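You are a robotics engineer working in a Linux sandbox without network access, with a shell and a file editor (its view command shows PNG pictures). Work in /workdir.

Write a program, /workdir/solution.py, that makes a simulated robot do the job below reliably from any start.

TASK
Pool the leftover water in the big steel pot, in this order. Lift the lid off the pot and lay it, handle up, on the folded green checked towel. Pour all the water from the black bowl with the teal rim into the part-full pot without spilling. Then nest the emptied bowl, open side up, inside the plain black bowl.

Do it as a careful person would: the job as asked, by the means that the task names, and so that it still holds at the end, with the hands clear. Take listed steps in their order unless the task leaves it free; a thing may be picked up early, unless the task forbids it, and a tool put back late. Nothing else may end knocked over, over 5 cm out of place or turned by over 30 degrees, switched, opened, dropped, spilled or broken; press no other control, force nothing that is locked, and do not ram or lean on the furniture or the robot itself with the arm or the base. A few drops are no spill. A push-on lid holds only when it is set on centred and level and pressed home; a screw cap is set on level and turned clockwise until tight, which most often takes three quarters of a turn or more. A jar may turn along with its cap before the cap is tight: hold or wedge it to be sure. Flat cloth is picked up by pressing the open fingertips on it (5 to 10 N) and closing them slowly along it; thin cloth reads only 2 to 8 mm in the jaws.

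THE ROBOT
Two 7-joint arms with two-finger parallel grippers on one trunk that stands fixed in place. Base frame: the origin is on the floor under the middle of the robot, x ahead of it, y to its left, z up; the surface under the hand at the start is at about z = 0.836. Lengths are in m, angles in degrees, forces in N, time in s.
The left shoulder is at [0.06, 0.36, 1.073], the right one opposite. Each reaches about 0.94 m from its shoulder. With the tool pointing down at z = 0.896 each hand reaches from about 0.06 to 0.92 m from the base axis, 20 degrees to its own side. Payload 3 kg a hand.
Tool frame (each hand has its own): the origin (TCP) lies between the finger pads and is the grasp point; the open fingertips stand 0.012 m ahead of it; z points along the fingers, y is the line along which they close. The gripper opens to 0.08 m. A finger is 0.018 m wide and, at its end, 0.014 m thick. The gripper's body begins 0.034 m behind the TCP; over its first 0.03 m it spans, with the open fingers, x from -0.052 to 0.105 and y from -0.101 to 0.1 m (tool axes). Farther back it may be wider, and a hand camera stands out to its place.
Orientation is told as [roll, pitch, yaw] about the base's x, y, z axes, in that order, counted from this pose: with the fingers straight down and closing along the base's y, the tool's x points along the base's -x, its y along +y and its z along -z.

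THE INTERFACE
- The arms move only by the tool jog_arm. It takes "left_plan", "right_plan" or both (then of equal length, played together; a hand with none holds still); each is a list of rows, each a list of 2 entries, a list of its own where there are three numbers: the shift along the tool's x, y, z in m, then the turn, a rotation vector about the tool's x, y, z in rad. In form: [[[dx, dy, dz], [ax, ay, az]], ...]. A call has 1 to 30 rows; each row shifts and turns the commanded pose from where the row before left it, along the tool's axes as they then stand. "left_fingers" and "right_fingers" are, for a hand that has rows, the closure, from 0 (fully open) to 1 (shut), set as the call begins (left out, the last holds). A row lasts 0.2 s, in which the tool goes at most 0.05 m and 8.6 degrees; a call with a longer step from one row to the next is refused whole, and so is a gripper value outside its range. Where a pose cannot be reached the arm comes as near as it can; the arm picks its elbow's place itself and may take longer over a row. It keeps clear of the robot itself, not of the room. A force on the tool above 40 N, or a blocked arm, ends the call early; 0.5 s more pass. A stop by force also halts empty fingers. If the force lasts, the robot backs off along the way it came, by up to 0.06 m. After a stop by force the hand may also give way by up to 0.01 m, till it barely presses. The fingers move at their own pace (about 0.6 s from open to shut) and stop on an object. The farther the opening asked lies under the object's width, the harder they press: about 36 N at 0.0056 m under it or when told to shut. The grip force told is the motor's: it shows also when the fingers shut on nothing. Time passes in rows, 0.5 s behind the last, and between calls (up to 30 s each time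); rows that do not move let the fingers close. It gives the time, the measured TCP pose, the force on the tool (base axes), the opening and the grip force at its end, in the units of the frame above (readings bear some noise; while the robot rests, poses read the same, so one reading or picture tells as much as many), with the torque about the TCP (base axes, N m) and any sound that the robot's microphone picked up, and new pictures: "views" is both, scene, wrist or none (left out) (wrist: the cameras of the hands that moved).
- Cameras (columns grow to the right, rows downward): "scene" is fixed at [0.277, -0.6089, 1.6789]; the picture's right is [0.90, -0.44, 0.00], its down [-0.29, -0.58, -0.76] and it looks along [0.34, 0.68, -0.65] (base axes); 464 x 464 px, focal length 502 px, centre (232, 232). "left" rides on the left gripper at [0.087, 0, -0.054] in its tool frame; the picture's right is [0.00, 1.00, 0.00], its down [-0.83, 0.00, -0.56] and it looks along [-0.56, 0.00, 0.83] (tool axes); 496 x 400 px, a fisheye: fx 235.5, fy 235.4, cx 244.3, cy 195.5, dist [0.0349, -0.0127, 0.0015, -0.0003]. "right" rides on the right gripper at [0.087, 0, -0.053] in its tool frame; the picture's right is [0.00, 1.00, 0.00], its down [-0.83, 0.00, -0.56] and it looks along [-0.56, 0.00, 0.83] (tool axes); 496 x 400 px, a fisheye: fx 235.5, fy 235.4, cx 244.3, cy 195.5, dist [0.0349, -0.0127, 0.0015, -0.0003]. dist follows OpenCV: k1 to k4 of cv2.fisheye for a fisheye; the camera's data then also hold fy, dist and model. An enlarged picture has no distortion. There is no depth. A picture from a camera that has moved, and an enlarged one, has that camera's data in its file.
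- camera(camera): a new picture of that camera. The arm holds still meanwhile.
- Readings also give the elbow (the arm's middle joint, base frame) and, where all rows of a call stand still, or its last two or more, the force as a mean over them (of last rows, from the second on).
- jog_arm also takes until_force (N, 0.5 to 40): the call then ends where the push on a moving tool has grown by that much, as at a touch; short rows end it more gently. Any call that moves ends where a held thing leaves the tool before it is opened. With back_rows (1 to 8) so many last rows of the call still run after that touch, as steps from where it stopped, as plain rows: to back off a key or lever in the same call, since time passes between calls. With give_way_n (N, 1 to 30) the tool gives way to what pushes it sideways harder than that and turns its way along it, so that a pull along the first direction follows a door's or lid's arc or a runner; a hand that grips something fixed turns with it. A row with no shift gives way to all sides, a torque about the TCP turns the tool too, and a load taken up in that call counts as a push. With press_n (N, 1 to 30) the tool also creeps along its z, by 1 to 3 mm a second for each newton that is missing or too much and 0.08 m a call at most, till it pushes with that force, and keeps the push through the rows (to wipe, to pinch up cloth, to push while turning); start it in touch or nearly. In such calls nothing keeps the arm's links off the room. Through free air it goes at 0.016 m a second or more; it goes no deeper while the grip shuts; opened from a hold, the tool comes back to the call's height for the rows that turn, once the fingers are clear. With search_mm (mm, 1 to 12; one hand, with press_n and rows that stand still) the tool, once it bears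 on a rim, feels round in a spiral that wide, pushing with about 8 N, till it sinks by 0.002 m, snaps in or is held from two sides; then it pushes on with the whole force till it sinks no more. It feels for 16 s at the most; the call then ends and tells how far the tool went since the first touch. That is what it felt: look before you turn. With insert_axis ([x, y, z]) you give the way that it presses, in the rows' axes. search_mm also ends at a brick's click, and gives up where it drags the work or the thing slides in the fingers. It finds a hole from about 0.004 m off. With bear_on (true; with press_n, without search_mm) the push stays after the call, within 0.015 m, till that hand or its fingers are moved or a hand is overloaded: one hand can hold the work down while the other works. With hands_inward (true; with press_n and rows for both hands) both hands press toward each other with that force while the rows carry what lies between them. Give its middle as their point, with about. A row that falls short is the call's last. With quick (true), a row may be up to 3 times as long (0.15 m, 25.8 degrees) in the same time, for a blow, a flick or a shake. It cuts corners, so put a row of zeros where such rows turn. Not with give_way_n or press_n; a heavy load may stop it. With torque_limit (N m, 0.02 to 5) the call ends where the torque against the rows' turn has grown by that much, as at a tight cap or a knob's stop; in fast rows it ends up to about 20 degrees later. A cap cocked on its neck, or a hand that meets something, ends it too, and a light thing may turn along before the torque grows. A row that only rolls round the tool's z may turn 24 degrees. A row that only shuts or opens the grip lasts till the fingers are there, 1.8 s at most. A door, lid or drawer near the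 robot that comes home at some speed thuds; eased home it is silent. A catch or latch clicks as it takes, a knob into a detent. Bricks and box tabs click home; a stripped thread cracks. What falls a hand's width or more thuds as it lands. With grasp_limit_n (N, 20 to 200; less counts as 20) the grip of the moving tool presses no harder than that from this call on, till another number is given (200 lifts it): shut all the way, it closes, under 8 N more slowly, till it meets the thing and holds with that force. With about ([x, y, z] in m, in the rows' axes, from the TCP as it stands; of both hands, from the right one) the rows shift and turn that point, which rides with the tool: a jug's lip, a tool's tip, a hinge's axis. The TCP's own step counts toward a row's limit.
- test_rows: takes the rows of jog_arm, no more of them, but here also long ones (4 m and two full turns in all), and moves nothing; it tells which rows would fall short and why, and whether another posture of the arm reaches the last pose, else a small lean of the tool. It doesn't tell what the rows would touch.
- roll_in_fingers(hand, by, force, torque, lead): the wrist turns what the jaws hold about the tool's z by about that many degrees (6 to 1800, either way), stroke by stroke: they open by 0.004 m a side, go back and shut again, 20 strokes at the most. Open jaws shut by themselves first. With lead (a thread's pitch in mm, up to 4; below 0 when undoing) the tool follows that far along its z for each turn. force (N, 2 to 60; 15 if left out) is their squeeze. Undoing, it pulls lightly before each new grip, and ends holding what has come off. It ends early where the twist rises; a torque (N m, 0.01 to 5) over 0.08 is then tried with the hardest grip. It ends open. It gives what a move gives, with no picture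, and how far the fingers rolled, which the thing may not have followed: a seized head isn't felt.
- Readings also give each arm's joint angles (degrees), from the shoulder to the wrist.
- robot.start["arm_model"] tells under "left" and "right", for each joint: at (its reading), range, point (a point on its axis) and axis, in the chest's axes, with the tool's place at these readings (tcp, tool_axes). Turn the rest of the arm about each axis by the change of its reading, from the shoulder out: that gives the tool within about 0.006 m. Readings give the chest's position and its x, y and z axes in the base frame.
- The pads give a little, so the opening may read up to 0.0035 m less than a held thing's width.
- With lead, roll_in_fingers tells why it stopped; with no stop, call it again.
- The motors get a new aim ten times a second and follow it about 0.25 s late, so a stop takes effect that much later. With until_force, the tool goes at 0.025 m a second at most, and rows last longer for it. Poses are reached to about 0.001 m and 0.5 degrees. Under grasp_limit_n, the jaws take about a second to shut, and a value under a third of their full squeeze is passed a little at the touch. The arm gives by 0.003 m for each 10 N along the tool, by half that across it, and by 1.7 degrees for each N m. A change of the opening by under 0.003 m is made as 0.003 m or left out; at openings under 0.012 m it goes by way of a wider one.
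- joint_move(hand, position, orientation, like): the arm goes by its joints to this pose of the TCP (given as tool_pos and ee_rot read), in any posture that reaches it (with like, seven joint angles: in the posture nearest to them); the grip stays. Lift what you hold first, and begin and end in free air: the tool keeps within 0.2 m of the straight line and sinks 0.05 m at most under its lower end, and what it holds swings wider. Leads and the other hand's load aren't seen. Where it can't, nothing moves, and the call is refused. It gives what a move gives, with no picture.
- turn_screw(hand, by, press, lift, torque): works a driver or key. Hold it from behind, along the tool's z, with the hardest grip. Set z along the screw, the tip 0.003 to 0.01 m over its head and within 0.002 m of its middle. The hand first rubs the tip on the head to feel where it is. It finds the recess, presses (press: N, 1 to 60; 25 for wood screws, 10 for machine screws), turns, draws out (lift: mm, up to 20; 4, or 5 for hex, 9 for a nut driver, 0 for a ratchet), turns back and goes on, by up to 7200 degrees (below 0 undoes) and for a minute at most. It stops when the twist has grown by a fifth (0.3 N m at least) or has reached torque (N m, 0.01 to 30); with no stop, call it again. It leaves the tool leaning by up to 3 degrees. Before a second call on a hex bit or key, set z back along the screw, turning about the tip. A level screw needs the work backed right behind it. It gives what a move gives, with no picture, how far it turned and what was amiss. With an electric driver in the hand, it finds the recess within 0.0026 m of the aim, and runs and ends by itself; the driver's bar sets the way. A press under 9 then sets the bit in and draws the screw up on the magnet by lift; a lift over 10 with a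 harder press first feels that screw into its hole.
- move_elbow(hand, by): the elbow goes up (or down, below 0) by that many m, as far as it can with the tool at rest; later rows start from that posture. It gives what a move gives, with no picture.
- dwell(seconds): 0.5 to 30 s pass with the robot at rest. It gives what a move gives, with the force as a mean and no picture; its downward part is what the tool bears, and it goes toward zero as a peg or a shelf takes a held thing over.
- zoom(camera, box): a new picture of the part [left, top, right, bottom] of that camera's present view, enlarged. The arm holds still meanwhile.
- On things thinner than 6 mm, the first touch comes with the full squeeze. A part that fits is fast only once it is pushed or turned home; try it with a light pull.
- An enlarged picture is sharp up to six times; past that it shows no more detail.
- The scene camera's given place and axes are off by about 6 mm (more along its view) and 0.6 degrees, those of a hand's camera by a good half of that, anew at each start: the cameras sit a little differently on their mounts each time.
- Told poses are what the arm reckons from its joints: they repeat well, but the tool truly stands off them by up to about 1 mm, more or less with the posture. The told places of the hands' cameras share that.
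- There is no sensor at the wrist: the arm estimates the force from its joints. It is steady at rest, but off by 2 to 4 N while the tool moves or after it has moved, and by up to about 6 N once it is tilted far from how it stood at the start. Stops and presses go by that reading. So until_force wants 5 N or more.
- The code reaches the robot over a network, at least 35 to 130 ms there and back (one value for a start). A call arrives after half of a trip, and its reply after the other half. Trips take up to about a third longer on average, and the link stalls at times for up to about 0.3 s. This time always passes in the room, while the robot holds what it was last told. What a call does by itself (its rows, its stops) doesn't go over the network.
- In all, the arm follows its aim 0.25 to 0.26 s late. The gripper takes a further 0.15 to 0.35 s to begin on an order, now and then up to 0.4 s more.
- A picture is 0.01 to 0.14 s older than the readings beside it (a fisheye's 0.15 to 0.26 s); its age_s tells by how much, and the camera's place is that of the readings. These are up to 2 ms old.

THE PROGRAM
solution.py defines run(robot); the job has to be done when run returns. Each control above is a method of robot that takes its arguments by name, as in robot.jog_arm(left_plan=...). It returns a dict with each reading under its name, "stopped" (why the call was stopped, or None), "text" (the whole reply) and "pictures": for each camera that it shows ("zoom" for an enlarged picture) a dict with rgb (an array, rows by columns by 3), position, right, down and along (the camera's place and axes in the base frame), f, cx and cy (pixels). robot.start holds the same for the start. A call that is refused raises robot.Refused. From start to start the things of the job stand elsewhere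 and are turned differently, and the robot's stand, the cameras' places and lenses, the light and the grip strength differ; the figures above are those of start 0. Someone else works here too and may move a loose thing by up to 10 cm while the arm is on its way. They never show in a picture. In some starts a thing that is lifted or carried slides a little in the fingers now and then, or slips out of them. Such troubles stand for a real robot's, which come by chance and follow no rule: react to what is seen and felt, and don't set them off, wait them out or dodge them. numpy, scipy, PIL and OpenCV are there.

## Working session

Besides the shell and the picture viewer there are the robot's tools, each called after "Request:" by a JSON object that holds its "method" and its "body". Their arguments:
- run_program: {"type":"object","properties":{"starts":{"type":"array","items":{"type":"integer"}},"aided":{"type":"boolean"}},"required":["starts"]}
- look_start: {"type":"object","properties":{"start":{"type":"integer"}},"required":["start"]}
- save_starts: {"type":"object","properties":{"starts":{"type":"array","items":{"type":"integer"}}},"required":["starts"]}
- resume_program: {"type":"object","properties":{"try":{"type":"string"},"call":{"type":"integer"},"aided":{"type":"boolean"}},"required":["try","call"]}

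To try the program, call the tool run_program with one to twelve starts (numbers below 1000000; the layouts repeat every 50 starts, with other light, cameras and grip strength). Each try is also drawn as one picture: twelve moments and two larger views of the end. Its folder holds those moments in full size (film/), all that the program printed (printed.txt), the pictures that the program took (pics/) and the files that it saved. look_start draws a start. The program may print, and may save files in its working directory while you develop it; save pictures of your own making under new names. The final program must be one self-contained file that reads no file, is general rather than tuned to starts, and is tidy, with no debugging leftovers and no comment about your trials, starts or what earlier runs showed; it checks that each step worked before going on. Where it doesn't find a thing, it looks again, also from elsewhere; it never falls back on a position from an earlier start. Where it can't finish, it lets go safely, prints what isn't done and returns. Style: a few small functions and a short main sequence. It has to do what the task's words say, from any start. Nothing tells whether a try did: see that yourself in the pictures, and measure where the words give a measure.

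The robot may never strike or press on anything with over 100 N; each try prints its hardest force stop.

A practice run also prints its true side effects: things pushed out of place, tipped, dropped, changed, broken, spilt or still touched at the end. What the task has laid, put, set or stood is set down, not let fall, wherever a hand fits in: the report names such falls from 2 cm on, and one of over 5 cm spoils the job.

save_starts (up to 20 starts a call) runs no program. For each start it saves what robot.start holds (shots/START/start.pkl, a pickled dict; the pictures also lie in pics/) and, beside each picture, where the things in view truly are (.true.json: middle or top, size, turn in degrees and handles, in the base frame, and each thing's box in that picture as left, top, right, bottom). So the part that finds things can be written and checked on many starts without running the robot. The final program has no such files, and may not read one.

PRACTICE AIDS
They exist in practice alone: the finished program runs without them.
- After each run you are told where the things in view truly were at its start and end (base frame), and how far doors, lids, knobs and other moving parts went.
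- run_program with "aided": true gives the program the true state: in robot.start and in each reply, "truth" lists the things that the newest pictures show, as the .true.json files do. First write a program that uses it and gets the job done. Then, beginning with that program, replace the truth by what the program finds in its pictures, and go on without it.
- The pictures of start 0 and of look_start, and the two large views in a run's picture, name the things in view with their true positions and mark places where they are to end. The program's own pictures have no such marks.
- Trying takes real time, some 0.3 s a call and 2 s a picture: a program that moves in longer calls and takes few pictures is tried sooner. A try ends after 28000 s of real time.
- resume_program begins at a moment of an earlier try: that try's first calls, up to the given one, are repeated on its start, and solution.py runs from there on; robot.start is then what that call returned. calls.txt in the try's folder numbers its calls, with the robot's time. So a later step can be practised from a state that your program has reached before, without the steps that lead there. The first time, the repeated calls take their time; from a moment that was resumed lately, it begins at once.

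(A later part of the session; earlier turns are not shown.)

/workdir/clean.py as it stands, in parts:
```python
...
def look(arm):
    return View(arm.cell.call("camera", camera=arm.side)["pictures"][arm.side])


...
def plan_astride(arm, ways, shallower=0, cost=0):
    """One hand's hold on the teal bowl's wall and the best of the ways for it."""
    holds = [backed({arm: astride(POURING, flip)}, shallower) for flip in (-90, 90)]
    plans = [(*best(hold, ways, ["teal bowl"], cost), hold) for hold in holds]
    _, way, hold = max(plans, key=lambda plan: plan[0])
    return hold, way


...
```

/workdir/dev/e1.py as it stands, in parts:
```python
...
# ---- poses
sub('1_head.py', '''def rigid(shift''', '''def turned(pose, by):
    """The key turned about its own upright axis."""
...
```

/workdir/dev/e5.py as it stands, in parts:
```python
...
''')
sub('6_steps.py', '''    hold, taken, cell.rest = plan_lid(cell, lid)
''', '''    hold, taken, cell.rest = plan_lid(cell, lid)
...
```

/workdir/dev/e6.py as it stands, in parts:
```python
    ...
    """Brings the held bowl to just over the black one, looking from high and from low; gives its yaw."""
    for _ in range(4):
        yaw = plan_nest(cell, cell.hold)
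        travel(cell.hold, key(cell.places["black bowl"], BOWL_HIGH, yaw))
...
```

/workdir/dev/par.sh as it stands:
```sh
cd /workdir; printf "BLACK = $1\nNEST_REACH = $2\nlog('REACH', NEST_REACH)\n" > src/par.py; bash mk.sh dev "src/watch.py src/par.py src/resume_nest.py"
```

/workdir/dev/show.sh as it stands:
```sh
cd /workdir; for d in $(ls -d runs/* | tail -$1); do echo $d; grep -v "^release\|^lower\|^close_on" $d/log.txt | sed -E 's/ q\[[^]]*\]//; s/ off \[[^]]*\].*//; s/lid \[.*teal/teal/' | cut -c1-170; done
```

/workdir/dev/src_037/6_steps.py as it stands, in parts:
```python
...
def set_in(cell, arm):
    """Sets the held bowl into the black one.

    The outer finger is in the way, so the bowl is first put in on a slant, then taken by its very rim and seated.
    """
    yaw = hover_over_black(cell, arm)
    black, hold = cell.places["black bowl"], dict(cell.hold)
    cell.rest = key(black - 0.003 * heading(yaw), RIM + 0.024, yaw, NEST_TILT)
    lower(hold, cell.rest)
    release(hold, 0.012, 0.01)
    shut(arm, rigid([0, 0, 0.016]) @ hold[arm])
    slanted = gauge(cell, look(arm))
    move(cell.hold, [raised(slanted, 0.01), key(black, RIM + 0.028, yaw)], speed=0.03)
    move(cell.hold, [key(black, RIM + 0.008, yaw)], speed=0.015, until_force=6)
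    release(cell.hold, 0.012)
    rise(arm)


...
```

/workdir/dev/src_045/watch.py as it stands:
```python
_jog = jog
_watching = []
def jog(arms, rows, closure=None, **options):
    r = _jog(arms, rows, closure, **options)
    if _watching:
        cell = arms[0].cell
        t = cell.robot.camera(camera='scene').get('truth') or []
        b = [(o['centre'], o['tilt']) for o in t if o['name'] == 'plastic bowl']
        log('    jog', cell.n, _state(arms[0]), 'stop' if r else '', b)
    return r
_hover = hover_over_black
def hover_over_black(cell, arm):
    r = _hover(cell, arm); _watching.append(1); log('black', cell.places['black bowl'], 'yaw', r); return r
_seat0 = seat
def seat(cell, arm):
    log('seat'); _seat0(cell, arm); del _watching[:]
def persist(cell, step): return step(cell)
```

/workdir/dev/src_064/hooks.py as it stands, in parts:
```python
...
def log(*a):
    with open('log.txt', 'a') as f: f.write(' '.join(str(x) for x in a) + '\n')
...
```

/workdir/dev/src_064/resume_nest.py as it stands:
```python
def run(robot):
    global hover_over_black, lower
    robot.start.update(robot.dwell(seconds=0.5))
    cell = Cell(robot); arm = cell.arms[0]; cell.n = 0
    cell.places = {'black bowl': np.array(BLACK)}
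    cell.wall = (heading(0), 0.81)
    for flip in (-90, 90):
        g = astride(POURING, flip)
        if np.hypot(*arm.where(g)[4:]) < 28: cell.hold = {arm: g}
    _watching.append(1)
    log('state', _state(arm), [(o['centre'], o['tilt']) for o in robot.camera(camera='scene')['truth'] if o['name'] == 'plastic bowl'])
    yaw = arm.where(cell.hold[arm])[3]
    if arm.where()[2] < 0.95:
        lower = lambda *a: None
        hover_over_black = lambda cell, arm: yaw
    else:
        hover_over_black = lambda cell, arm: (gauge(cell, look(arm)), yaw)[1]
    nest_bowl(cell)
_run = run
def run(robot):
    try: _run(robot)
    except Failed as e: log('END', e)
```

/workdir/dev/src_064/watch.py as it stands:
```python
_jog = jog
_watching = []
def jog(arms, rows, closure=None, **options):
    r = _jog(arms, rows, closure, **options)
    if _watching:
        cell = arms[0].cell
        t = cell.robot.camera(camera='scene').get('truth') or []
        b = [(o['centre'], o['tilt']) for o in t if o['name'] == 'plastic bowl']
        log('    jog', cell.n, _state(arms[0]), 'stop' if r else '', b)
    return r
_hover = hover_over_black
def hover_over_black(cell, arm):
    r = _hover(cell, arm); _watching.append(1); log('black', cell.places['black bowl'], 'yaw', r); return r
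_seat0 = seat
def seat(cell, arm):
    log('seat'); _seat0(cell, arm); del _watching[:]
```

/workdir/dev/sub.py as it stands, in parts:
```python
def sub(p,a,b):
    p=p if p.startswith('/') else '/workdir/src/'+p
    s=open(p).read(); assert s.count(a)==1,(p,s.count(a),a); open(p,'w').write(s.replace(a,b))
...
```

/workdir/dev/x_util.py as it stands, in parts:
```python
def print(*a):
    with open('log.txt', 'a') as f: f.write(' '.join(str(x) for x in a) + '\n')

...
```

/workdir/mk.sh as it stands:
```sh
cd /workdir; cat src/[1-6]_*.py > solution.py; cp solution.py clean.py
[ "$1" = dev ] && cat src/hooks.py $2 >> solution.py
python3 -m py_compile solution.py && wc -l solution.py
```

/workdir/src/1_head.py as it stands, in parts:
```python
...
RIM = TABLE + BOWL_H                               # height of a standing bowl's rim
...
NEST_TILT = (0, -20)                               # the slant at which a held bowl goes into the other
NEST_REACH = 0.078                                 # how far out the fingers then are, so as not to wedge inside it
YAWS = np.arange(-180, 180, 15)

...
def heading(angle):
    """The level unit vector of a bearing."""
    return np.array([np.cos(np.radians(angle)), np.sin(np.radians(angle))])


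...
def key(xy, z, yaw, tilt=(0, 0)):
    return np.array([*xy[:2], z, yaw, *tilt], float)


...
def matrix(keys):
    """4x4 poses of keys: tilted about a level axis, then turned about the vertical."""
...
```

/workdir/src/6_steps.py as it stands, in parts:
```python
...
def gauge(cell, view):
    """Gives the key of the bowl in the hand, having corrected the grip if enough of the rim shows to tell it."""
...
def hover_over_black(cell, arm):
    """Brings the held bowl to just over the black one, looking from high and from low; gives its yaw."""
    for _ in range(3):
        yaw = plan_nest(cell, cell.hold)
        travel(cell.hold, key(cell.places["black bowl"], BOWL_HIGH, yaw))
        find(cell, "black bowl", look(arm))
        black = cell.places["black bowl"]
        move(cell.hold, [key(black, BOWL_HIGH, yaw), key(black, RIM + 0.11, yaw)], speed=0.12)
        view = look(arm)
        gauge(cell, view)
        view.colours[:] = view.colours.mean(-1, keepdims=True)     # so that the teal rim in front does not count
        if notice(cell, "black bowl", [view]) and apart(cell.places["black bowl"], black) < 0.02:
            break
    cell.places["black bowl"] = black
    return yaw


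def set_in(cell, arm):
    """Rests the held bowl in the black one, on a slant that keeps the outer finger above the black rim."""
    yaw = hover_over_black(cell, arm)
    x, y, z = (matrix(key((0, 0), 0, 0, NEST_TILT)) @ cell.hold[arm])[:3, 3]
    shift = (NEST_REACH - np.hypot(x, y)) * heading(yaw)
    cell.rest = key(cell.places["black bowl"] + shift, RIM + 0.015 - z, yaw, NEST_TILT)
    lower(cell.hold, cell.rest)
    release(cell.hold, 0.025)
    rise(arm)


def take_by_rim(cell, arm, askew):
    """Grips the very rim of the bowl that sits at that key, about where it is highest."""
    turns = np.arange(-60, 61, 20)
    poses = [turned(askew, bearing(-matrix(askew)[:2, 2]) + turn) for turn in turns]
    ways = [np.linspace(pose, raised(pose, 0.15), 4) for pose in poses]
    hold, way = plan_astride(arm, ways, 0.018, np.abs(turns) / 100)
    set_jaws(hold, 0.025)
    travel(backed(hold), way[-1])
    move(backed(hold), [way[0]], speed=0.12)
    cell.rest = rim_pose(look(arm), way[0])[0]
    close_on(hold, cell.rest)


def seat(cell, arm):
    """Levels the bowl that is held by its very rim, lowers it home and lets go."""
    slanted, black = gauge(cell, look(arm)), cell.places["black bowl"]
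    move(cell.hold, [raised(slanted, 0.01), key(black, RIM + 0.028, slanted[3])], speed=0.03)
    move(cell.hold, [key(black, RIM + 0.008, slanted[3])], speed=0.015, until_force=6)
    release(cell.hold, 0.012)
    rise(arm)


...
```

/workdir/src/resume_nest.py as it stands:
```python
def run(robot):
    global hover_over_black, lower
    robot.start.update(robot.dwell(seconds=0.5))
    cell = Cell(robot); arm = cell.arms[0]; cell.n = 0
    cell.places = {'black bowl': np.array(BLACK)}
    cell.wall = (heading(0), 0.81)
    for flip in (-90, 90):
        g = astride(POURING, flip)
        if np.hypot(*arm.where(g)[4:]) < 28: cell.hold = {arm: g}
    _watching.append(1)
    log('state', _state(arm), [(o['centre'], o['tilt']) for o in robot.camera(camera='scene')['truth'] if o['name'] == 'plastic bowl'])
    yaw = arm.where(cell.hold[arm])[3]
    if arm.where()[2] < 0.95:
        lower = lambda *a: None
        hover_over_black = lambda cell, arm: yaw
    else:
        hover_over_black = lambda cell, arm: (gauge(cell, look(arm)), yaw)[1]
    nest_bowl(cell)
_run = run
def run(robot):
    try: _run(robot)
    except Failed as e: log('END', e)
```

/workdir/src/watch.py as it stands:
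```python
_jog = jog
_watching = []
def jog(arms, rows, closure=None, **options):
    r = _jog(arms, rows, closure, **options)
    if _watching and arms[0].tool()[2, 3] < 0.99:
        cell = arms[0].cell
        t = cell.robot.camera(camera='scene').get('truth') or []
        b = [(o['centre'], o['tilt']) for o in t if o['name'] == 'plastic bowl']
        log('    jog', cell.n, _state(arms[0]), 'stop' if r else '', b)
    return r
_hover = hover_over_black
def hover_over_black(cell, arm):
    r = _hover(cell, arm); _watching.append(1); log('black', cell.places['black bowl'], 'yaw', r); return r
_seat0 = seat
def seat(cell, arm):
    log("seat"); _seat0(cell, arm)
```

```bash
bash /workdir/dev/par.sh "(0.444, 0.402)" 0.090
```

```text
1198 solution.py
```

Request:
{"method": "resume_program", "body": {"try": "059_start269", "call": 55, "aided": true}}

```text
start 269: the program ran to its end; ended at 203 s after 35 calls; force stops 0; side effects: none; picture: runs/067_start269/film.png
truly, at the start (base frame, m): pot lid middle [0.562, -0.168, 1.026], turned -130.0 degrees; folded tea towel middle [0.599, 0.137, 0.844], turned 103.0 degrees; plastic bowl middle [0.299, 0.134, 0.869], turned 4.0 degrees; stock pot middle [0.562, -0.168, 0.942], turned -82.0 degrees; black bowl top [0.444, 0.402, 0.84], turned -111.0 degrees; plastic bowl middle [0.444, 0.402, 0.869], turned -111.0 degrees
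truly, at the end (base frame, m): pot lid middle [0.594, 0.14, 0.87], turned 0.0 degrees; plastic bowl middle [0.442, 0.407, 0.883], turned 53.0 degrees; stock pot middle [0.562, -0.168, 0.942], turned -82.0 degrees; black bowl top [0.441, 0.404, 0.84], turned -110.0 degrees; plastic bowl middle [0.441, 0.404, 0.869], turned -110.0 degrees; rag bag middle [0.62, 0.77, 0.962], turned -70.0 degrees; black tub middle [0.62, 0.77, 0.915], turned -90.0 degrees
```

```bash
bash /workdir/dev/show.sh 3
```

```text
runs/065_start269
REACH 0.078
state l p[0.449 0.479 1.   ] F[-2.3, -1.0, -2.0] w0.0049 [([0.444, 0.409, 0.987], 6), ([0.444, 0.402, 0.869], 0)]
  rim [ 0.442  0.401  1.016 89.719 -2.804 -1.625] 0.61
    jog 2 l p[0.45  0.48  0.941] F[-1.7, -2.0, -2.9] w0.0049  [([0.445, 0.417, 0.908], 23), ([0.444, 0.402, 0.869], 0)]
    jog 3 l p[0.451 0.481 0.92 ] F[-1.1, -2.3, -1.4] w0.0049 stop [([0.446, 0.418, 0.888], 22), ([0.445, 0.401, 0.869], 0)]
    jog 4 l p[0.451 0.48  0.92 ] F[-1.5, -2.1, -1.4] w0.0248  [([0.445, 0.417, 0.888], 22), ([0.444, 0.4, 0.869], 0)]
    jog 5 l p[0.448 0.484 0.98 ] F[-2.3, 0.6, -1.8] w0.0248  [([0.445, 0.417, 0.888], 22), ([0.444, 0.4, 0.869], 0)]
  rim [ 0.441  0.403  0.917  0.    20.611 -0.781] 1.00
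  rim [  0.444   0.403   0.917  87.831  -0.574 -20.254] 0.92
    jog 14 l p[0.447 0.479 0.936] F[-2.2, 0.2, 2.3] w0.0248  [([0.445, 0.417, 0.888], 22), ([0.444, 0.4, 0.869], 0)]
    jog 15 l p[0.447 0.479 0.935] F[-1.7, -0.4, 1.5] w0.0027  [([0.441, 0.412, 0.893], 16), ([0.442, 0.399, 0.869], 0)]
seat
  rim [  0.439   0.403   0.924  87.837  -2.209 -14.988] 0.87
    jog 17 l p[0.451 0.479 0.919] F[-1.7, -1.5, -1.3] w0.0027  [([0.444, 0.404, 0.896], 1), ([0.442, 0.399, 0.869], 0)]
    jog 18 l p[0.452 0.479 0.91 ] F[-1.4, 1.1, -1.4] w0.0027 stop [([0.444, 0.404, 0.887], 1), ([0.444, 0.398, 0.871], 5)]
    jog 19 l p[0.452 0.479 0.91 ] F[-1.4, 0.3, 0.3] w0.0119  [([0.443, 0.398, 0.879], 4), ([0.443, 0.398, 0.871], 4)]
    jog 20 l p[0.453 0.499 0.967] F[-0.9, -3.5, -2.6] w0.0119  [([0.443, 0.395, 0.877], 0), ([0.443, 0.395, 0.869], 0)]
  rim [ 0.44   0.394  0.909  0.    -0.664  0.145] 1.00
DONE nest_bowl 23 clock 202.8 87s teal [0.443, 0.395, 0.877] t0 black [0.443, 0.395, 0.869] t0
runs/066_start269
REACH 0.066
state l p[0.449 0.479 1.   ] F[-2.5, -1.0, -2.0] w0.0049 [([0.444, 0.409, 0.987], 6), ([0.444, 0.402, 0.869], 0)]
  rim [ 0.442  0.401  1.016 89.719 -2.816 -1.633] 0.61
    jog 2 l p[0.451 0.468 0.941] F[-2.2, -1.0, -0.9] w0.0049  [([0.445, 0.405, 0.907], 23), ([0.444, 0.401, 0.869], 1)]
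    jog 3 l p[0.451 0.468 0.919] F[-0.3, 0.1, 0.1] w0.0049 stop [([0.446, 0.405, 0.887], 22), ([0.445, 0.388, 0.869], 0)]
    jog 4 l p[0.45  0.468 0.918] F[-0.7, -0.8, -0.8] w0.0248  [([0.446, 0.405, 0.887], 21), ([0.445, 0.388, 0.869], 0)]
    jog 5 l p[0.447 0.472 0.979] F[-1.6, 0.9, -0.4] w0.0248  [([0.446, 0.405, 0.887], 21), ([0.445, 0.388, 0.869], 0)]
  rim [ 0.442  0.391  0.917  0.    20.386 -0.502] 1.00
  rim [  0.445   0.391   0.917  88.589  -0.419 -20.037] 0.92
    jog 14 l p[0.446 0.467 0.936] F[-2.9, -0.4, 2.7] w0.0248  [([0.446, 0.405, 0.887], 21), ([0.445, 0.388, 0.869], 0)]
    jog 15 l p[0.446 0.467 0.935] F[-1.9, 0.0, 2.1] w0.0027  [([0.441, 0.399, 0.893], 16), ([0.441, 0.387, 0.869], 0)]
seat
  rim [  0.439   0.389   0.924  88.56   -2.438 -14.609] 0.85
    jog 17 l p[0.45  0.479 0.92 ] F[-1.9, -2.6, -1.4] w0.0027  [([0.444, 0.403, 0.896], 1), ([0.442, 0.391, 0.873], 7)]
    jog 18 l p[0.451 0.479 0.913] F[-1.9, -0.3, -1.2] w0.0027 stop [([0.445, 0.403, 0.89], 1), ([0.443, 0.394, 0.874], 9)]
    jog 19 l p[0.45  0.48  0.913] F[-1.6, -0.7, -0.2] w0.0119  [([0.444, 0.401, 0.889], 4), ([0.442, 0.392, 0.872], 6)]
    jog 20 l p[0.453 0.5   0.97 ] F[-1.5, -3.3, -2.6] w0.0119  [([0.445, 0.409, 0.886], 11), ([0.443, 0.401, 0.869], 0)]
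  rim [ 0.441  0.403  0.918  0.    10.22  -1.647] 1.00
    jog 26 l p[0.455 0.495 0.981] F[-3.6, -0.9, -0.6] w0.0248  [([0.445, 0.409, 0.886], 11), ([0.443, 0.401, 0.869], 0)]
  rim [ 0.443  0.401  0.918 80.846 -0.193 -9.792] 0.93
    jog 28 l p[0.457 0.494 0.981] F[-4.1, -0.9, -0.7] w0.0248  [([0.445, 0.409, 0.886], 11), ([0.443, 0.401, 0.869], 0)]
    jog 29 l p[0.455 0.478 0.923] F[-0.3, -2.2, 0.9] w0.0248  [([0.445, 0.409, 0.886], 11), ([0.443, 0.401, 0.869], 0)]
    jog 30 l p[0.455 0.478 0.922] F[0.4, -1.9, 0.0] w0.0038  [([0.44, 0.406, 0.892], 6), ([0.442, 0.401, 0.869], 0)]
seat
  rim [ 0.439  0.402  0.925 80.835 -0.882 -5.987] 0.83
    jog 32 l p[0.46  0.477 0.919] F[-2.5, -0.9, -0.2] w0.0038  [([0.445, 0.402, 0.896], 0), ([0.442, 0.401, 0.869], 0)]
    jog 33 l p[0.46  0.478 0.91 ] F[-1.5, -1.5, -0.1] w0.0038 stop [([0.445, 0.403, 0.888], 0), ([0.443, 0.399, 0.871], 5)]
    jog 34 l p[0.46  0.478 0.911] F[-1.7, -2.0, 0.4] w0.0116  [([0.444, 0.403, 0.885], 1), ([0.443, 0.399, 0.871], 4)]
    jog 35 l p[0.463 0.499 0.966] F[-1.6, -3.0, -3.2] w0.0119  [([0.444, 0.402, 0.883], 5), ([0.443, 0.399, 0.869], 0)]
  rim [ 0.439  0.398  0.916  0.     3.902 -1.749] 1.00
DONE nest_bowl 38 clock 230.8 126s teal [0.444, 0.402, 0.883] t5 black [0.443, 0.399, 0.869] t0
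runs/067_start269
REACH 0.09
state l p[0.449 0.479 1.   ] F[-2.3, -1.0, -2.0] w0.0049 [([0.444, 0.409, 0.987], 6), ([0.444, 0.402, 0.869], 0)]
  rim [ 0.442  0.401  1.016 89.719 -2.833 -1.582] 0.61
    jog 2 l p[0.451 0.492 0.941] F[-1.7, -1.2, -0.9] w0.0049  [([0.446, 0.429, 0.908], 23), ([0.444, 0.402, 0.869], 0)]
    jog 3 l p[0.451 0.492 0.92 ] F[-1.8, -2.3, 0.8] w0.0049 stop [([0.446, 0.428, 0.888], 21), ([0.446, 0.409, 0.87], 2)]
    jog 4 l p[0.45  0.492 0.92 ] F[-1.7, -1.5, -0.4] w0.0248  [([0.445, 0.426, 0.888], 23), ([0.445, 0.408, 0.869], 0)]
    jog 5 l p[0.448 0.496 0.98 ] F[-1.0, 0.1, -0.8] w0.0248  [([0.445, 0.426, 0.888], 23), ([0.445, 0.408, 0.869], 0)]
  rim [ 0.442  0.412  0.917  0.    22.129 -0.534] 1.00
  rim [  0.445   0.411   0.916  88.618  -0.511 -21.768] 0.92
    jog 14 l p[0.447 0.486 0.937] F[-3.0, -0.2, 2.0] w0.0248  [([0.445, 0.426, 0.888], 23), ([0.445, 0.408, 0.869], 0)]
    jog 15 l p[0.446 0.486 0.937] F[-3.1, -0.4, 2.7] w0.0027  [([0.441, 0.421, 0.893], 18), ([0.441, 0.407, 0.869], 0)]
seat
  rim [  0.44    0.411   0.924  88.622  -2.474 -16.573] 0.90
    jog 17 l p[0.451 0.479 0.919] F[-1.3, -3.2, -1.7] w0.0027  [([0.444, 0.404, 0.896], 2), ([0.441, 0.407, 0.869], 0)]
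    jog 18 l p[0.451 0.479 0.916] F[-1.1, -1.2, 0.1] w0.0027 stop [([0.444, 0.404, 0.893], 2), ([0.441, 0.407, 0.869], 0)]
    jog 19 l p[0.451 0.479 0.916] F[-0.8, -1.6, -0.5] w0.0119  [([0.442, 0.407, 0.883], 5), ([0.441, 0.404, 0.869], 0)]
    jog 20 l p[0.453 0.498 0.973] F[-1.4, -3.1, -2.2] w0.0119  [([0.442, 0.407, 0.883], 5), ([0.441, 0.404, 0.869], 0)]
  rim [ 0.439  0.403  0.915  0.     4.791 -0.613] 1.00
DONE nest_bowl 23 clock 203.0 55s teal [0.442, 0.407, 0.883] t5 black [0.441, 0.404, 0.869] t0
```

```bash
cd /workdir/dev; python3 - <<'EOF'
from sub import *
sub('6_steps.py','''    x, y, z = (matrix(key((0, 0), 0, 0, NEST_TILT)) @ cell.hold[arm])[:3, 3]
    shift = (NEST_REACH - np.hypot(x, y)) * heading(yaw)
    cell.rest = key(cell.places["black bowl"] + shift, RIM + 0.015 - z, yaw, NEST_TILT)
''','''    cell.rest = key(cell.places["black bowl"] + 0.003 * heading(yaw), RIM + 0.015, yaw, NEST_TILT)
''')
sub('1_head.py','''NEST_REACH = 0.078                                 # how far out the fingers then are, so as not to wedge inside it
''','')
sub('6_steps.py','''    slanted, black = gauge(cell, look(arm)), cell.places["black bowl"]
''','''    slanted = gauge(cell, look(arm))
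    black = slanted[:2] - 0.002 * heading(slanted[3])     # the black bowl has centred itself under the other
''')
sub('6_steps.py','plan_astride(arm, ways, 0.018,','plan_astride(arm, ways, 0.021,')
sub('6_steps.py','''    for _ in range(3):
        pose, shown''','''    for _ in range(4):
        pose, shown''')
EOF
cd ..; sed -n '/^def set_in/,/^def persist/p' src/6_steps.py; grep -n "NEST_TILT" src/[1-6]*.py; bash mk.sh dev src/watch.py
```

```text
def set_in(cell, arm):
    """Rests the held bowl in the black one, on a slant that keeps the outer finger above the black rim."""
    yaw = hover_over_black(cell, arm)
    cell.rest = key(cell.places["black bowl"] + 0.003 * heading(yaw), RIM + 0.015, yaw, NEST_TILT)
    lower(cell.hold, cell.rest)
    release(cell.hold, 0.025)
    rise(arm)


def take_by_rim(cell, arm, askew):
    """Grips the very rim of the bowl that sits at that key, about where it is highest."""
    turns = np.arange(-60, 61, 20)
    poses = [turned(askew, bearing(-matrix(askew)[:2, 2]) + turn) for turn in turns]
    ways = [np.linspace(pose, raised(pose, 0.15), 4) for pose in poses]
    hold, way = plan_astride(arm, ways, 0.021, np.abs(turns) / 100)
    set_jaws(hold, 0.025)
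    travel(backed(hold), way[-1])
    move(backed(hold), [way[0]], speed=0.12)
    cell.rest = rim_pose(look(arm), way[0])[0]
    close_on(hold, cell.rest)


def seat(cell, arm):
    """Levels the bowl that is held by its very rim, lowers it home and lets go."""
    slanted = gauge(cell, look(arm))
    black = slanted[:2] - 0.002 * heading(slanted[3])     # the black bowl has centred itself under the other
    move(cell.hold, [raised(slanted, 0.01), key(black, RIM + 0.028, slanted[3])], speed=0.03)
    move(cell.hold, [key(black, RIM + 0.008, slanted[3])], speed=0.015, until_force=6)
    release(cell.hold, 0.012)
    rise(arm)


def nest_bowl(cell):
    """Nests the teal bowl in the black one, and sees from above that it sits there level."""
    arm = cell.arm_for(cell.places["black bowl"])
    if not cell.hold and apart(cell.places["teal bowl"], cell.places["black bowl"]) > BOWL_R:
        take_emptied(cell, arm)
    if cell.hold:
        set_in(cell, arm)
    nested = key(cell.places["black bowl"], RIM + 0.01, 0)
    for _ in range(4):
        pose, shown = rim_pose(look_from({arm: WATCH}, nested, RIM), nested)
        if shown < 0.6 or apart(pose, nested) > 0.05:
            break
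        if np.hypot(*pose[4:]) < 9:
            return
        take_by_rim(cell, arm, pose)
        seat(cell, arm)
    raise Failed("the bowl does not sit level in the black one")


def persist(cell, step):
src/1_head.py:23:NEST_TILT = (0, -20)                               # the slant at which a held bowl goes into the other
src/5_plan.py:101:    ways = [np.linspace(key(black, RIM + 0.02, yaw, NEST_TILT), key(black, BOWL_HIGH, yaw), 4) for yaw in YAWS]
src/6_steps.py:207:    cell.rest = key(cell.places["black bowl"] + 0.003 * heading(yaw), RIM + 0.015, yaw, NEST_TILT)
1171 solution.py
```

Request:
{"method": "run_program", "body": {"starts": [242,269,219,207,211,244,246,222,255,217,237,232], "aided": true}}

```text
start 242: the program ran to its end; ended at 200 s after 89 calls; force stops 0; side effects: none; picture: runs/068_start242/film.png
truly, at the start (base frame, m): pot lid middle [0.562, -0.118, 1.026], turned -130.0 degrees; folded tea towel middle [0.571, 0.219, 0.844], turned 158.0 degrees; plastic bowl middle [0.32, 0.08, 0.869], turned -90.0 degrees; stock pot middle [0.562, -0.118, 0.942], turned -82.0 degrees; black bowl top [0.333, 0.3, 0.84], turned -137.0 degrees
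truly, at the end (base frame, m): pot lid middle [0.567, 0.213, 0.87], turned -15.0 degrees; plastic bowl middle [0.329, 0.298, 0.879], turned -112.0 degrees; stock pot middle [0.562, -0.118, 0.942], turned -82.0 degrees; black bowl top [0.328, 0.3, 0.84], turned -135.0 degrees

start 269: the program ran to its end; ended at 208 s after 90 calls; force stops 0; side effects: none; picture: runs/068_start269/film.png
truly, at the start (base frame, m): pot lid middle [0.562, -0.168, 1.026], turned -130.0 degrees; folded tea towel middle [0.599, 0.137, 0.844], turned 103.0 degrees; plastic bowl middle [0.299, 0.134, 0.869], turned 4.0 degrees; stock pot middle [0.562, -0.168, 0.942], turned -82.0 degrees; black bowl top [0.444, 0.402, 0.84], turned -111.0 degrees; plastic bowl middle [0.444, 0.402, 0.869], turned -111.0 degrees
truly, at the end (base frame, m): pot lid middle [0.594, 0.14, 0.87], turned 0.0 degrees; plastic bowl middle [0.445, 0.402, 0.883], turned 58.0 degrees; stock pot middle [0.562, -0.168, 0.942], turned -82.0 degrees; black bowl top [0.445, 0.399, 0.84], turned -110.0 degrees; plastic bowl middle [0.445, 0.399, 0.869], turned -110.0 degrees

start 219: the program ran to its end; ended at 267 s after 115 calls; force stops 0; side effects: none; picture: runs/068_start219/film.png
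truly, at the start (base frame, m): pot lid middle [0.562, -0.168, 1.026], turned -130.0 degrees; folded tea towel middle [0.599, 0.137, 0.844], turned 103.0 degrees; plastic bowl middle [0.299, 0.134, 0.869], turned 4.0 degrees; stock pot middle [0.562, -0.168, 0.942], turned -82.0 degrees; black bowl top [0.444, 0.402, 0.84], turned -111.0 degrees; plastic bowl middle [0.444, 0.402, 0.869], turned -111.0 degrees
truly, at the end (base frame, m): pot lid middle [0.587, 0.12, 0.87], turned -105.0 degrees; plastic bowl middle [0.445, 0.396, 0.881], turned 57.0 degrees; stock pot middle [0.562, -0.168, 0.942], turned -82.0 degrees; black bowl top [0.445, 0.397, 0.84], turned -112.0 degrees; plastic bowl middle [0.445, 0.397, 0.869], turned -112.0 degrees
Setback: what was held has left the fingers

start 207: the program ran to its end; ended at 225 s after 98 calls; force stops 0; side effects: none; picture: runs/068_start207/film.png
truly, at the start (base frame, m): pot lid middle [0.562, -0.068, 1.026], turned -130.0 degrees; folded tea towel middle [0.598, 0.41, 0.844], turned 173.0 degrees; plastic bowl middle [0.287, 0.017, 0.869], turned 116.0 degrees; stock pot middle [0.562, -0.068, 0.942], turned -82.0 degrees; black bowl top [0.29, 0.384, 0.84], turned 58.0 degrees
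truly, at the end (base frame, m): pot lid middle [0.612, 0.422, 0.87], turned 0.0 degrees; folded tea towel middle [0.598, 0.41, 0.844], turned 173.0 degrees; plastic bowl middle [0.292, 0.381, 0.881], turned 88.0 degrees; stock pot middle [0.562, -0.068, 0.942], turned -82.0 degrees; black bowl top [0.293, 0.381, 0.84], turned 59.0 degrees; plastic bowl middle [0.293, 0.381, 0.869], turned 59.0 degrees

start 211: the program ran to its end; ended at 195 s after 89 calls; force stops 0; side effects: none; picture: runs/068_start211/film.png
truly, at the start (base frame, m): pot lid middle [0.597, -0.269, 1.026], turned -175.0 degrees; folded tea towel middle [0.878, 0.016, 0.844], turned 64.0 degrees; plastic bowl middle [0.499, -0.015, 0.869], turned 136.0 degrees; stock pot middle [0.597, -0.269, 0.942], turned -127.0 degrees; black bowl top [0.725, 0.244, 0.84], turned -52.0 degrees
truly, at the end (base frame, m): pot lid middle [0.86, 0.037, 0.87], turned 176.0 degrees; plastic bowl middle [0.722, 0.245, 0.877], turned -101.0 degrees; stock pot middle [0.597, -0.269, 0.942], turned -127.0 degrees; black bowl top [0.722, 0.245, 0.84], turned -56.0 degrees

start 244: the program ran to its end; ended at 206 s after 92 calls; force stops 0; side effects: none; picture: runs/068_start244/film.png
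truly, at the start (base frame, m): pot lid middle [0.597, -0.269, 1.026], turned -175.0 degrees; folded tea towel middle [0.851, 0.019, 0.844], turned -50.0 degrees; plastic bowl middle [0.612, 0.122, 0.869], turned 59.0 degrees; stock pot middle [0.597, -0.269, 0.942], turned -127.0 degrees; black bowl top [0.839, 0.34, 0.84], turned 31.0 degrees
truly, at the end (base frame, m): pot lid middle [0.847, 0.025, 0.87], turned 161.0 degrees; plastic bowl middle [0.837, 0.338, 0.88], turned 138.0 degrees; stock pot middle [0.597, -0.269, 0.942], turned -127.0 degrees; black bowl top [0.838, 0.337, 0.84], turned 30.0 degrees

start 246: the program ran to its end; ended at 197 s after 88 calls; force stops 0; side effects: none; picture: runs/068_start246/film.png
truly, at the start (base frame, m): pot lid middle [0.526, -0.339, 1.026], turned -175.0 degrees; folded tea towel middle [0.829, -0.042, 0.844], turned -135.0 degrees; plastic bowl middle [0.49, 0.028, 0.869], turned 135.0 degrees; stock pot middle [0.526, -0.339, 0.942], turned -127.0 degrees; black bowl top [0.705, 0.233, 0.84], turned 37.0 degrees
truly, at the end (base frame, m): pot lid middle [0.829, -0.047, 0.87], turned 176.0 degrees; plastic bowl middle [0.711, 0.236, 0.88], turned -171.0 degrees; stock pot middle [0.526, -0.339, 0.942], turned -127.0 degrees; black bowl top [0.712, 0.239, 0.84], turned 32.0 degrees

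start 222: the program ran to its end; ended at 210 s after 89 calls; force stops 0; side effects: none; picture: runs/068_start222/film.png
truly, at the start (base frame, m): pot lid middle [0.562, -0.218, 1.026], turned -130.0 degrees; folded tea towel middle [0.525, 0.184, 0.844], turned -22.0 degrees; plastic bowl middle [0.287, 0.068, 0.869], turned -99.0 degrees; stock pot middle [0.562, -0.218, 0.942], turned -82.0 degrees; black bowl top [0.324, 0.285, 0.84], turned 91.0 degrees
truly, at the end (base frame, m): pot lid middle [0.526, 0.18, 0.87], turned -120.0 degrees; plastic bowl middle [0.321, 0.284, 0.879], turned -90.0 degrees; stock pot middle [0.562, -0.218, 0.942], turned -82.0 degrees; black bowl top [0.32, 0.285, 0.84], turned 91.0 degrees; rag bag middle [0.62, 0.72, 0.962], turned -70.0 degrees

start 255: the program ran to its end; ended at 208 s after 90 calls; force stops 0; side effects: none; picture: runs/068_start255/film.png
truly, at the start (base frame, m): pot lid middle [0.562, -0.218, 1.026], turned -130.0 degrees; folded tea towel middle [0.595, 0.162, 0.844], turned 48.0 degrees; plastic bowl middle [0.281, -0.097, 0.869], turned -95.0 degrees; stock pot middle [0.562, -0.218, 0.942], turned -82.0 degrees; black bowl top [0.297, 0.228, 0.84], turned -37.0 degrees
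truly, at the end (base frame, m): pot lid middle [0.585, 0.166, 0.87], turned -120.0 degrees; plastic bowl middle [0.295, 0.229, 0.878], turned 33.0 degrees; stock pot middle [0.562, -0.218, 0.942], turned -82.0 degrees; black bowl top [0.295, 0.229, 0.84], turned -37.0 degrees; rag bag middle [0.62, 0.72, 0.962], turned -70.0 degrees

start 217: the program ran to its end; ended at 204 s after 90 calls; force stops 0; side effects: none; picture: runs/068_start217/film.png
truly, at the start (base frame, m): pot lid middle [0.612, -0.118, 1.026], turned -130.0 degrees; folded tea towel middle [0.615, 0.312, 0.844], turned -64.0 degrees; plastic bowl middle [0.357, -0.065, 0.869], turned -82.0 degrees; stock pot middle [0.612, -0.118, 0.942], turned -82.0 degrees; black bowl top [0.33, 0.467, 0.84], turned 108.0 degrees
truly, at the end (base frame, m): pot lid middle [0.621, 0.313, 0.87], turned -15.0 degrees; plastic bowl middle [0.329, 0.463, 0.879], turned -117.0 degrees; stock pot middle [0.612, -0.118, 0.942], turned -82.0 degrees; black bowl top [0.327, 0.462, 0.84], turned 108.0 degrees; plastic bowl middle [0.327, 0.462, 0.869], turned 108.0 degrees

start 237: the program ran to its end; ended at 210 s after 89 calls; force stops 0; side effects: none; picture: runs/068_start237/film.png
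truly, at the start (base frame, m): pot lid middle [0.562, -0.118, 1.026], turned -130.0 degrees; folded tea towel middle [0.64, 0.288, 0.844], turned 93.0 degrees; plastic bowl middle [0.295, 0.134, 0.869], turned -166.0 degrees; stock pot middle [0.562, -0.118, 0.942], turned -82.0 degrees; black bowl top [0.417, 0.46, 0.84], turned 163.0 degrees
truly, at the end (base frame, m): pot lid middle [0.638, 0.285, 0.87], turned -15.0 degrees; plastic bowl middle [0.412, 0.459, 0.883], turned -102.0 degrees; stock pot middle [0.562, -0.118, 0.942], turned -82.0 degrees; black bowl top [0.412, 0.456, 0.84], turned 159.0 degrees; plastic bowl middle [0.412, 0.456, 0.869], turned 159.0 degrees

start 232: the program ran to its end; ended at 211 s after 91 calls; force stops 0; side effects: none; picture: runs/068_start232/film.png
truly, at the start (base frame, m): pot lid middle [0.562, -0.118, 1.026], turned -130.0 degrees; folded tea towel middle [0.682, 0.438, 0.844], turned -94.0 degrees; plastic bowl middle [0.439, 0.282, 0.869], turned 119.0 degrees; stock pot middle [0.562, -0.118, 0.942], turned -82.0 degrees; black bowl top [0.427, 0.492, 0.84], turned -90.0 degrees
truly, at the end (base frame, m): pot lid middle [0.671, 0.441, 0.87], turned 0.0 degrees; plastic bowl middle [0.425, 0.493, 0.877], turned -134.0 degrees; stock pot middle [0.562, -0.118, 0.942], turned -82.0 degrees; black bowl top [0.425, 0.493, 0.84], turned -89.0 degrees; plastic bowl middle [0.425, 0.493, 0.869], turned -89.0 degrees
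```

```bash
cd /workdir; cat > dev/nest_sum.py <<'EOF'
import sys, glob, re, numpy as np
for d in sorted(glob.glob(f'/workdir/runs/{sys.argv[1]}_start*'), key=lambda s: int(s.split('start')[-1])):
    L = open(d + '/log.txt').read().split('\n'); i = [k for k, l in enumerate(L) if l.startswith('black [')][0]
    b0 = np.array(eval(re.findall(r'black (\[[^]]*\]) t', ' '.join(L[:i]))[-1])); out = []; mt = 0; ms = 0; last = None
    for l in L[i:]:
        if ' jog ' in l:
            bs = eval(l[l.rindex(' [('):]) if ' [(' in l else []
            if len(bs) == 2:
                t, b = sorted(bs, key=lambda x: -x[0][2]); mt = max(mt, b[1]); ms = max(ms, 1000 * np.linalg.norm(np.array(b[0][:2]) - b0[:2]))
        if l.startswith('  rim') and ' 0.  ' in l[20:36]: out.append('%.0f' % np.hypot(*map(float, l[l.index('[') + 1:l.index(']')].split()[4:])))
        if l.startswith('FAILED') or l.startswith('   !') or 'poor' in l: out.append(l[:90])
        if l.startswith('DONE nest'): last = re.sub(r'lid \[.*teal', 'teal', l)[15:]
    print(d.split('start')[-1], 'looks', out, 'black max tilt', mt, 'max shift %.0f' % ms, last)
EOF
python3 dev/nest_sum.py $(ls -d runs/* | tail -1 | sed 's/runs.//; s/_.*//')
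```

```text
207 looks ['1'] black max tilt 0 max shift 4 85 clock 214.9 106s teal [0.292, 0.381, 0.881] t1 black [0.293, 0.381, 0.869] t0
211 looks ['17', '0'] black max tilt 7 max shift 4 75 clock 188.7 71s teal [0.722, 0.245, 0.877] t0 black [0.722, 0.245, 0.869] t0
217 looks ['3'] black max tilt 2 max shift 6 77 clock 196.4 70s teal [0.329, 0.463, 0.879] t3 black [0.327, 0.462, 0.869] t0
219 looks ['19', '1'] black max tilt 2 max shift 5 102 clock 260.1 89s teal [0.445, 0.396, 0.881] t0 black [0.445, 0.397, 0.869] t0
222 looks ['2'] black max tilt 4 max shift 4 76 clock 200.2 66s teal [0.321, 0.284, 0.879] t3 black [0.32, 0.285, 0.869] t0
232 looks ['20', '0'] black max tilt 0 max shift 4 78 clock 205.1 100s teal [0.425, 0.493, 0.877] t0 black [0.425, 0.493, 0.869] t0
237 looks ['22', '4'] black max tilt 3 max shift 6 76 clock 203.0 107s teal [0.412, 0.459, 0.883] t4 black [0.412, 0.456, 0.869] t0
242 looks ['3'] black max tilt 2 max shift 5 76 clock 190.2 75s teal [0.329, 0.298, 0.879] t3 black [0.328, 0.3, 0.869] t0
244 looks ['18', '3'] black max tilt 3 max shift 4 79 clock 198.4 100s teal [0.837, 0.338, 0.88] t3 black [0.838, 0.337, 0.869] t0
246 looks ['5'] black max tilt 4 max shift 9 75 clock 189.7 95s teal [0.711, 0.236, 0.88] t4 black [0.712, 0.239, 0.869] t0
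255 looks ['0'] black max tilt 2 max shift 2 77 clock 200.3 104s teal [0.295, 0.229, 0.878] t0 black [0.295, 0.229, 0.869] t0
269 looks ['22', '4'] black max tilt 3 max shift 3 77 clock 200.8 109s teal [0.445, 0.402, 0.883] t4 black [0.445, 0.399, 0.869] t0
```

```bash
cd /workdir; bash mk.sh; cp solution.py dev/final_069.py; rm -rf dev/src_069; cp -r src dev/src_069; diff dev/final_045.py solution.py; awk 'length > 120' solution.py; grep -n "open(\|truth\|[^.]log(" solution.py
```

```text
1074 solution.py
23c23
< NEST_TILT = (0, -9)                                # the slant at which a held bowl goes into the other
---
> NEST_TILT = (0, -20)                               # the slant at which a held bowl goes into the other
991c991
<     """Puts the held bowl into the black one, on a slant as the outer finger is in the way; regrips its very rim."""
---
>     """Rests the held bowl in the black one, on a slant that keeps the outer finger above the black rim."""
993,997c993,996
<     hold = dict(cell.hold)
<     cell.rest = key(cell.places["black bowl"] - 0.003 * heading(yaw), RIM + 0.024, yaw, NEST_TILT)
<     lower(hold, cell.rest)
<     release(hold, 0.012, 0.01)
<     shut(arm, rigid([0, 0, 0.016]) @ hold[arm])
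---
>     cell.rest = key(cell.places["black bowl"] + 0.003 * heading(yaw), RIM + 0.015, yaw, NEST_TILT)
>     lower(cell.hold, cell.rest)
>     release(cell.hold, 0.025)
>     rise(arm)
1005c1004
<     hold, way = plan_astride(arm, ways, 0.018, np.abs(turns) / 100)
---
>     hold, way = plan_astride(arm, ways, 0.021, np.abs(turns) / 100)
1015c1014,1015
<     slanted, black = gauge(cell, look(arm)), cell.places["black bowl"]
---
>     slanted = gauge(cell, look(arm))
>     black = slanted[:2] - 0.002 * heading(slanted[3])     # the black bowl has centred itself under the other
1029d1028
<         seat(cell, arm)
1031c1030
<     for _ in range(3):
---
>     for _ in range(4):
1033c1032
<         if shown < 0.6 or apart(pose, nested) > 0.03:
---
>         if shown < 0.6 or apart(pose, nested) > 0.05:
```

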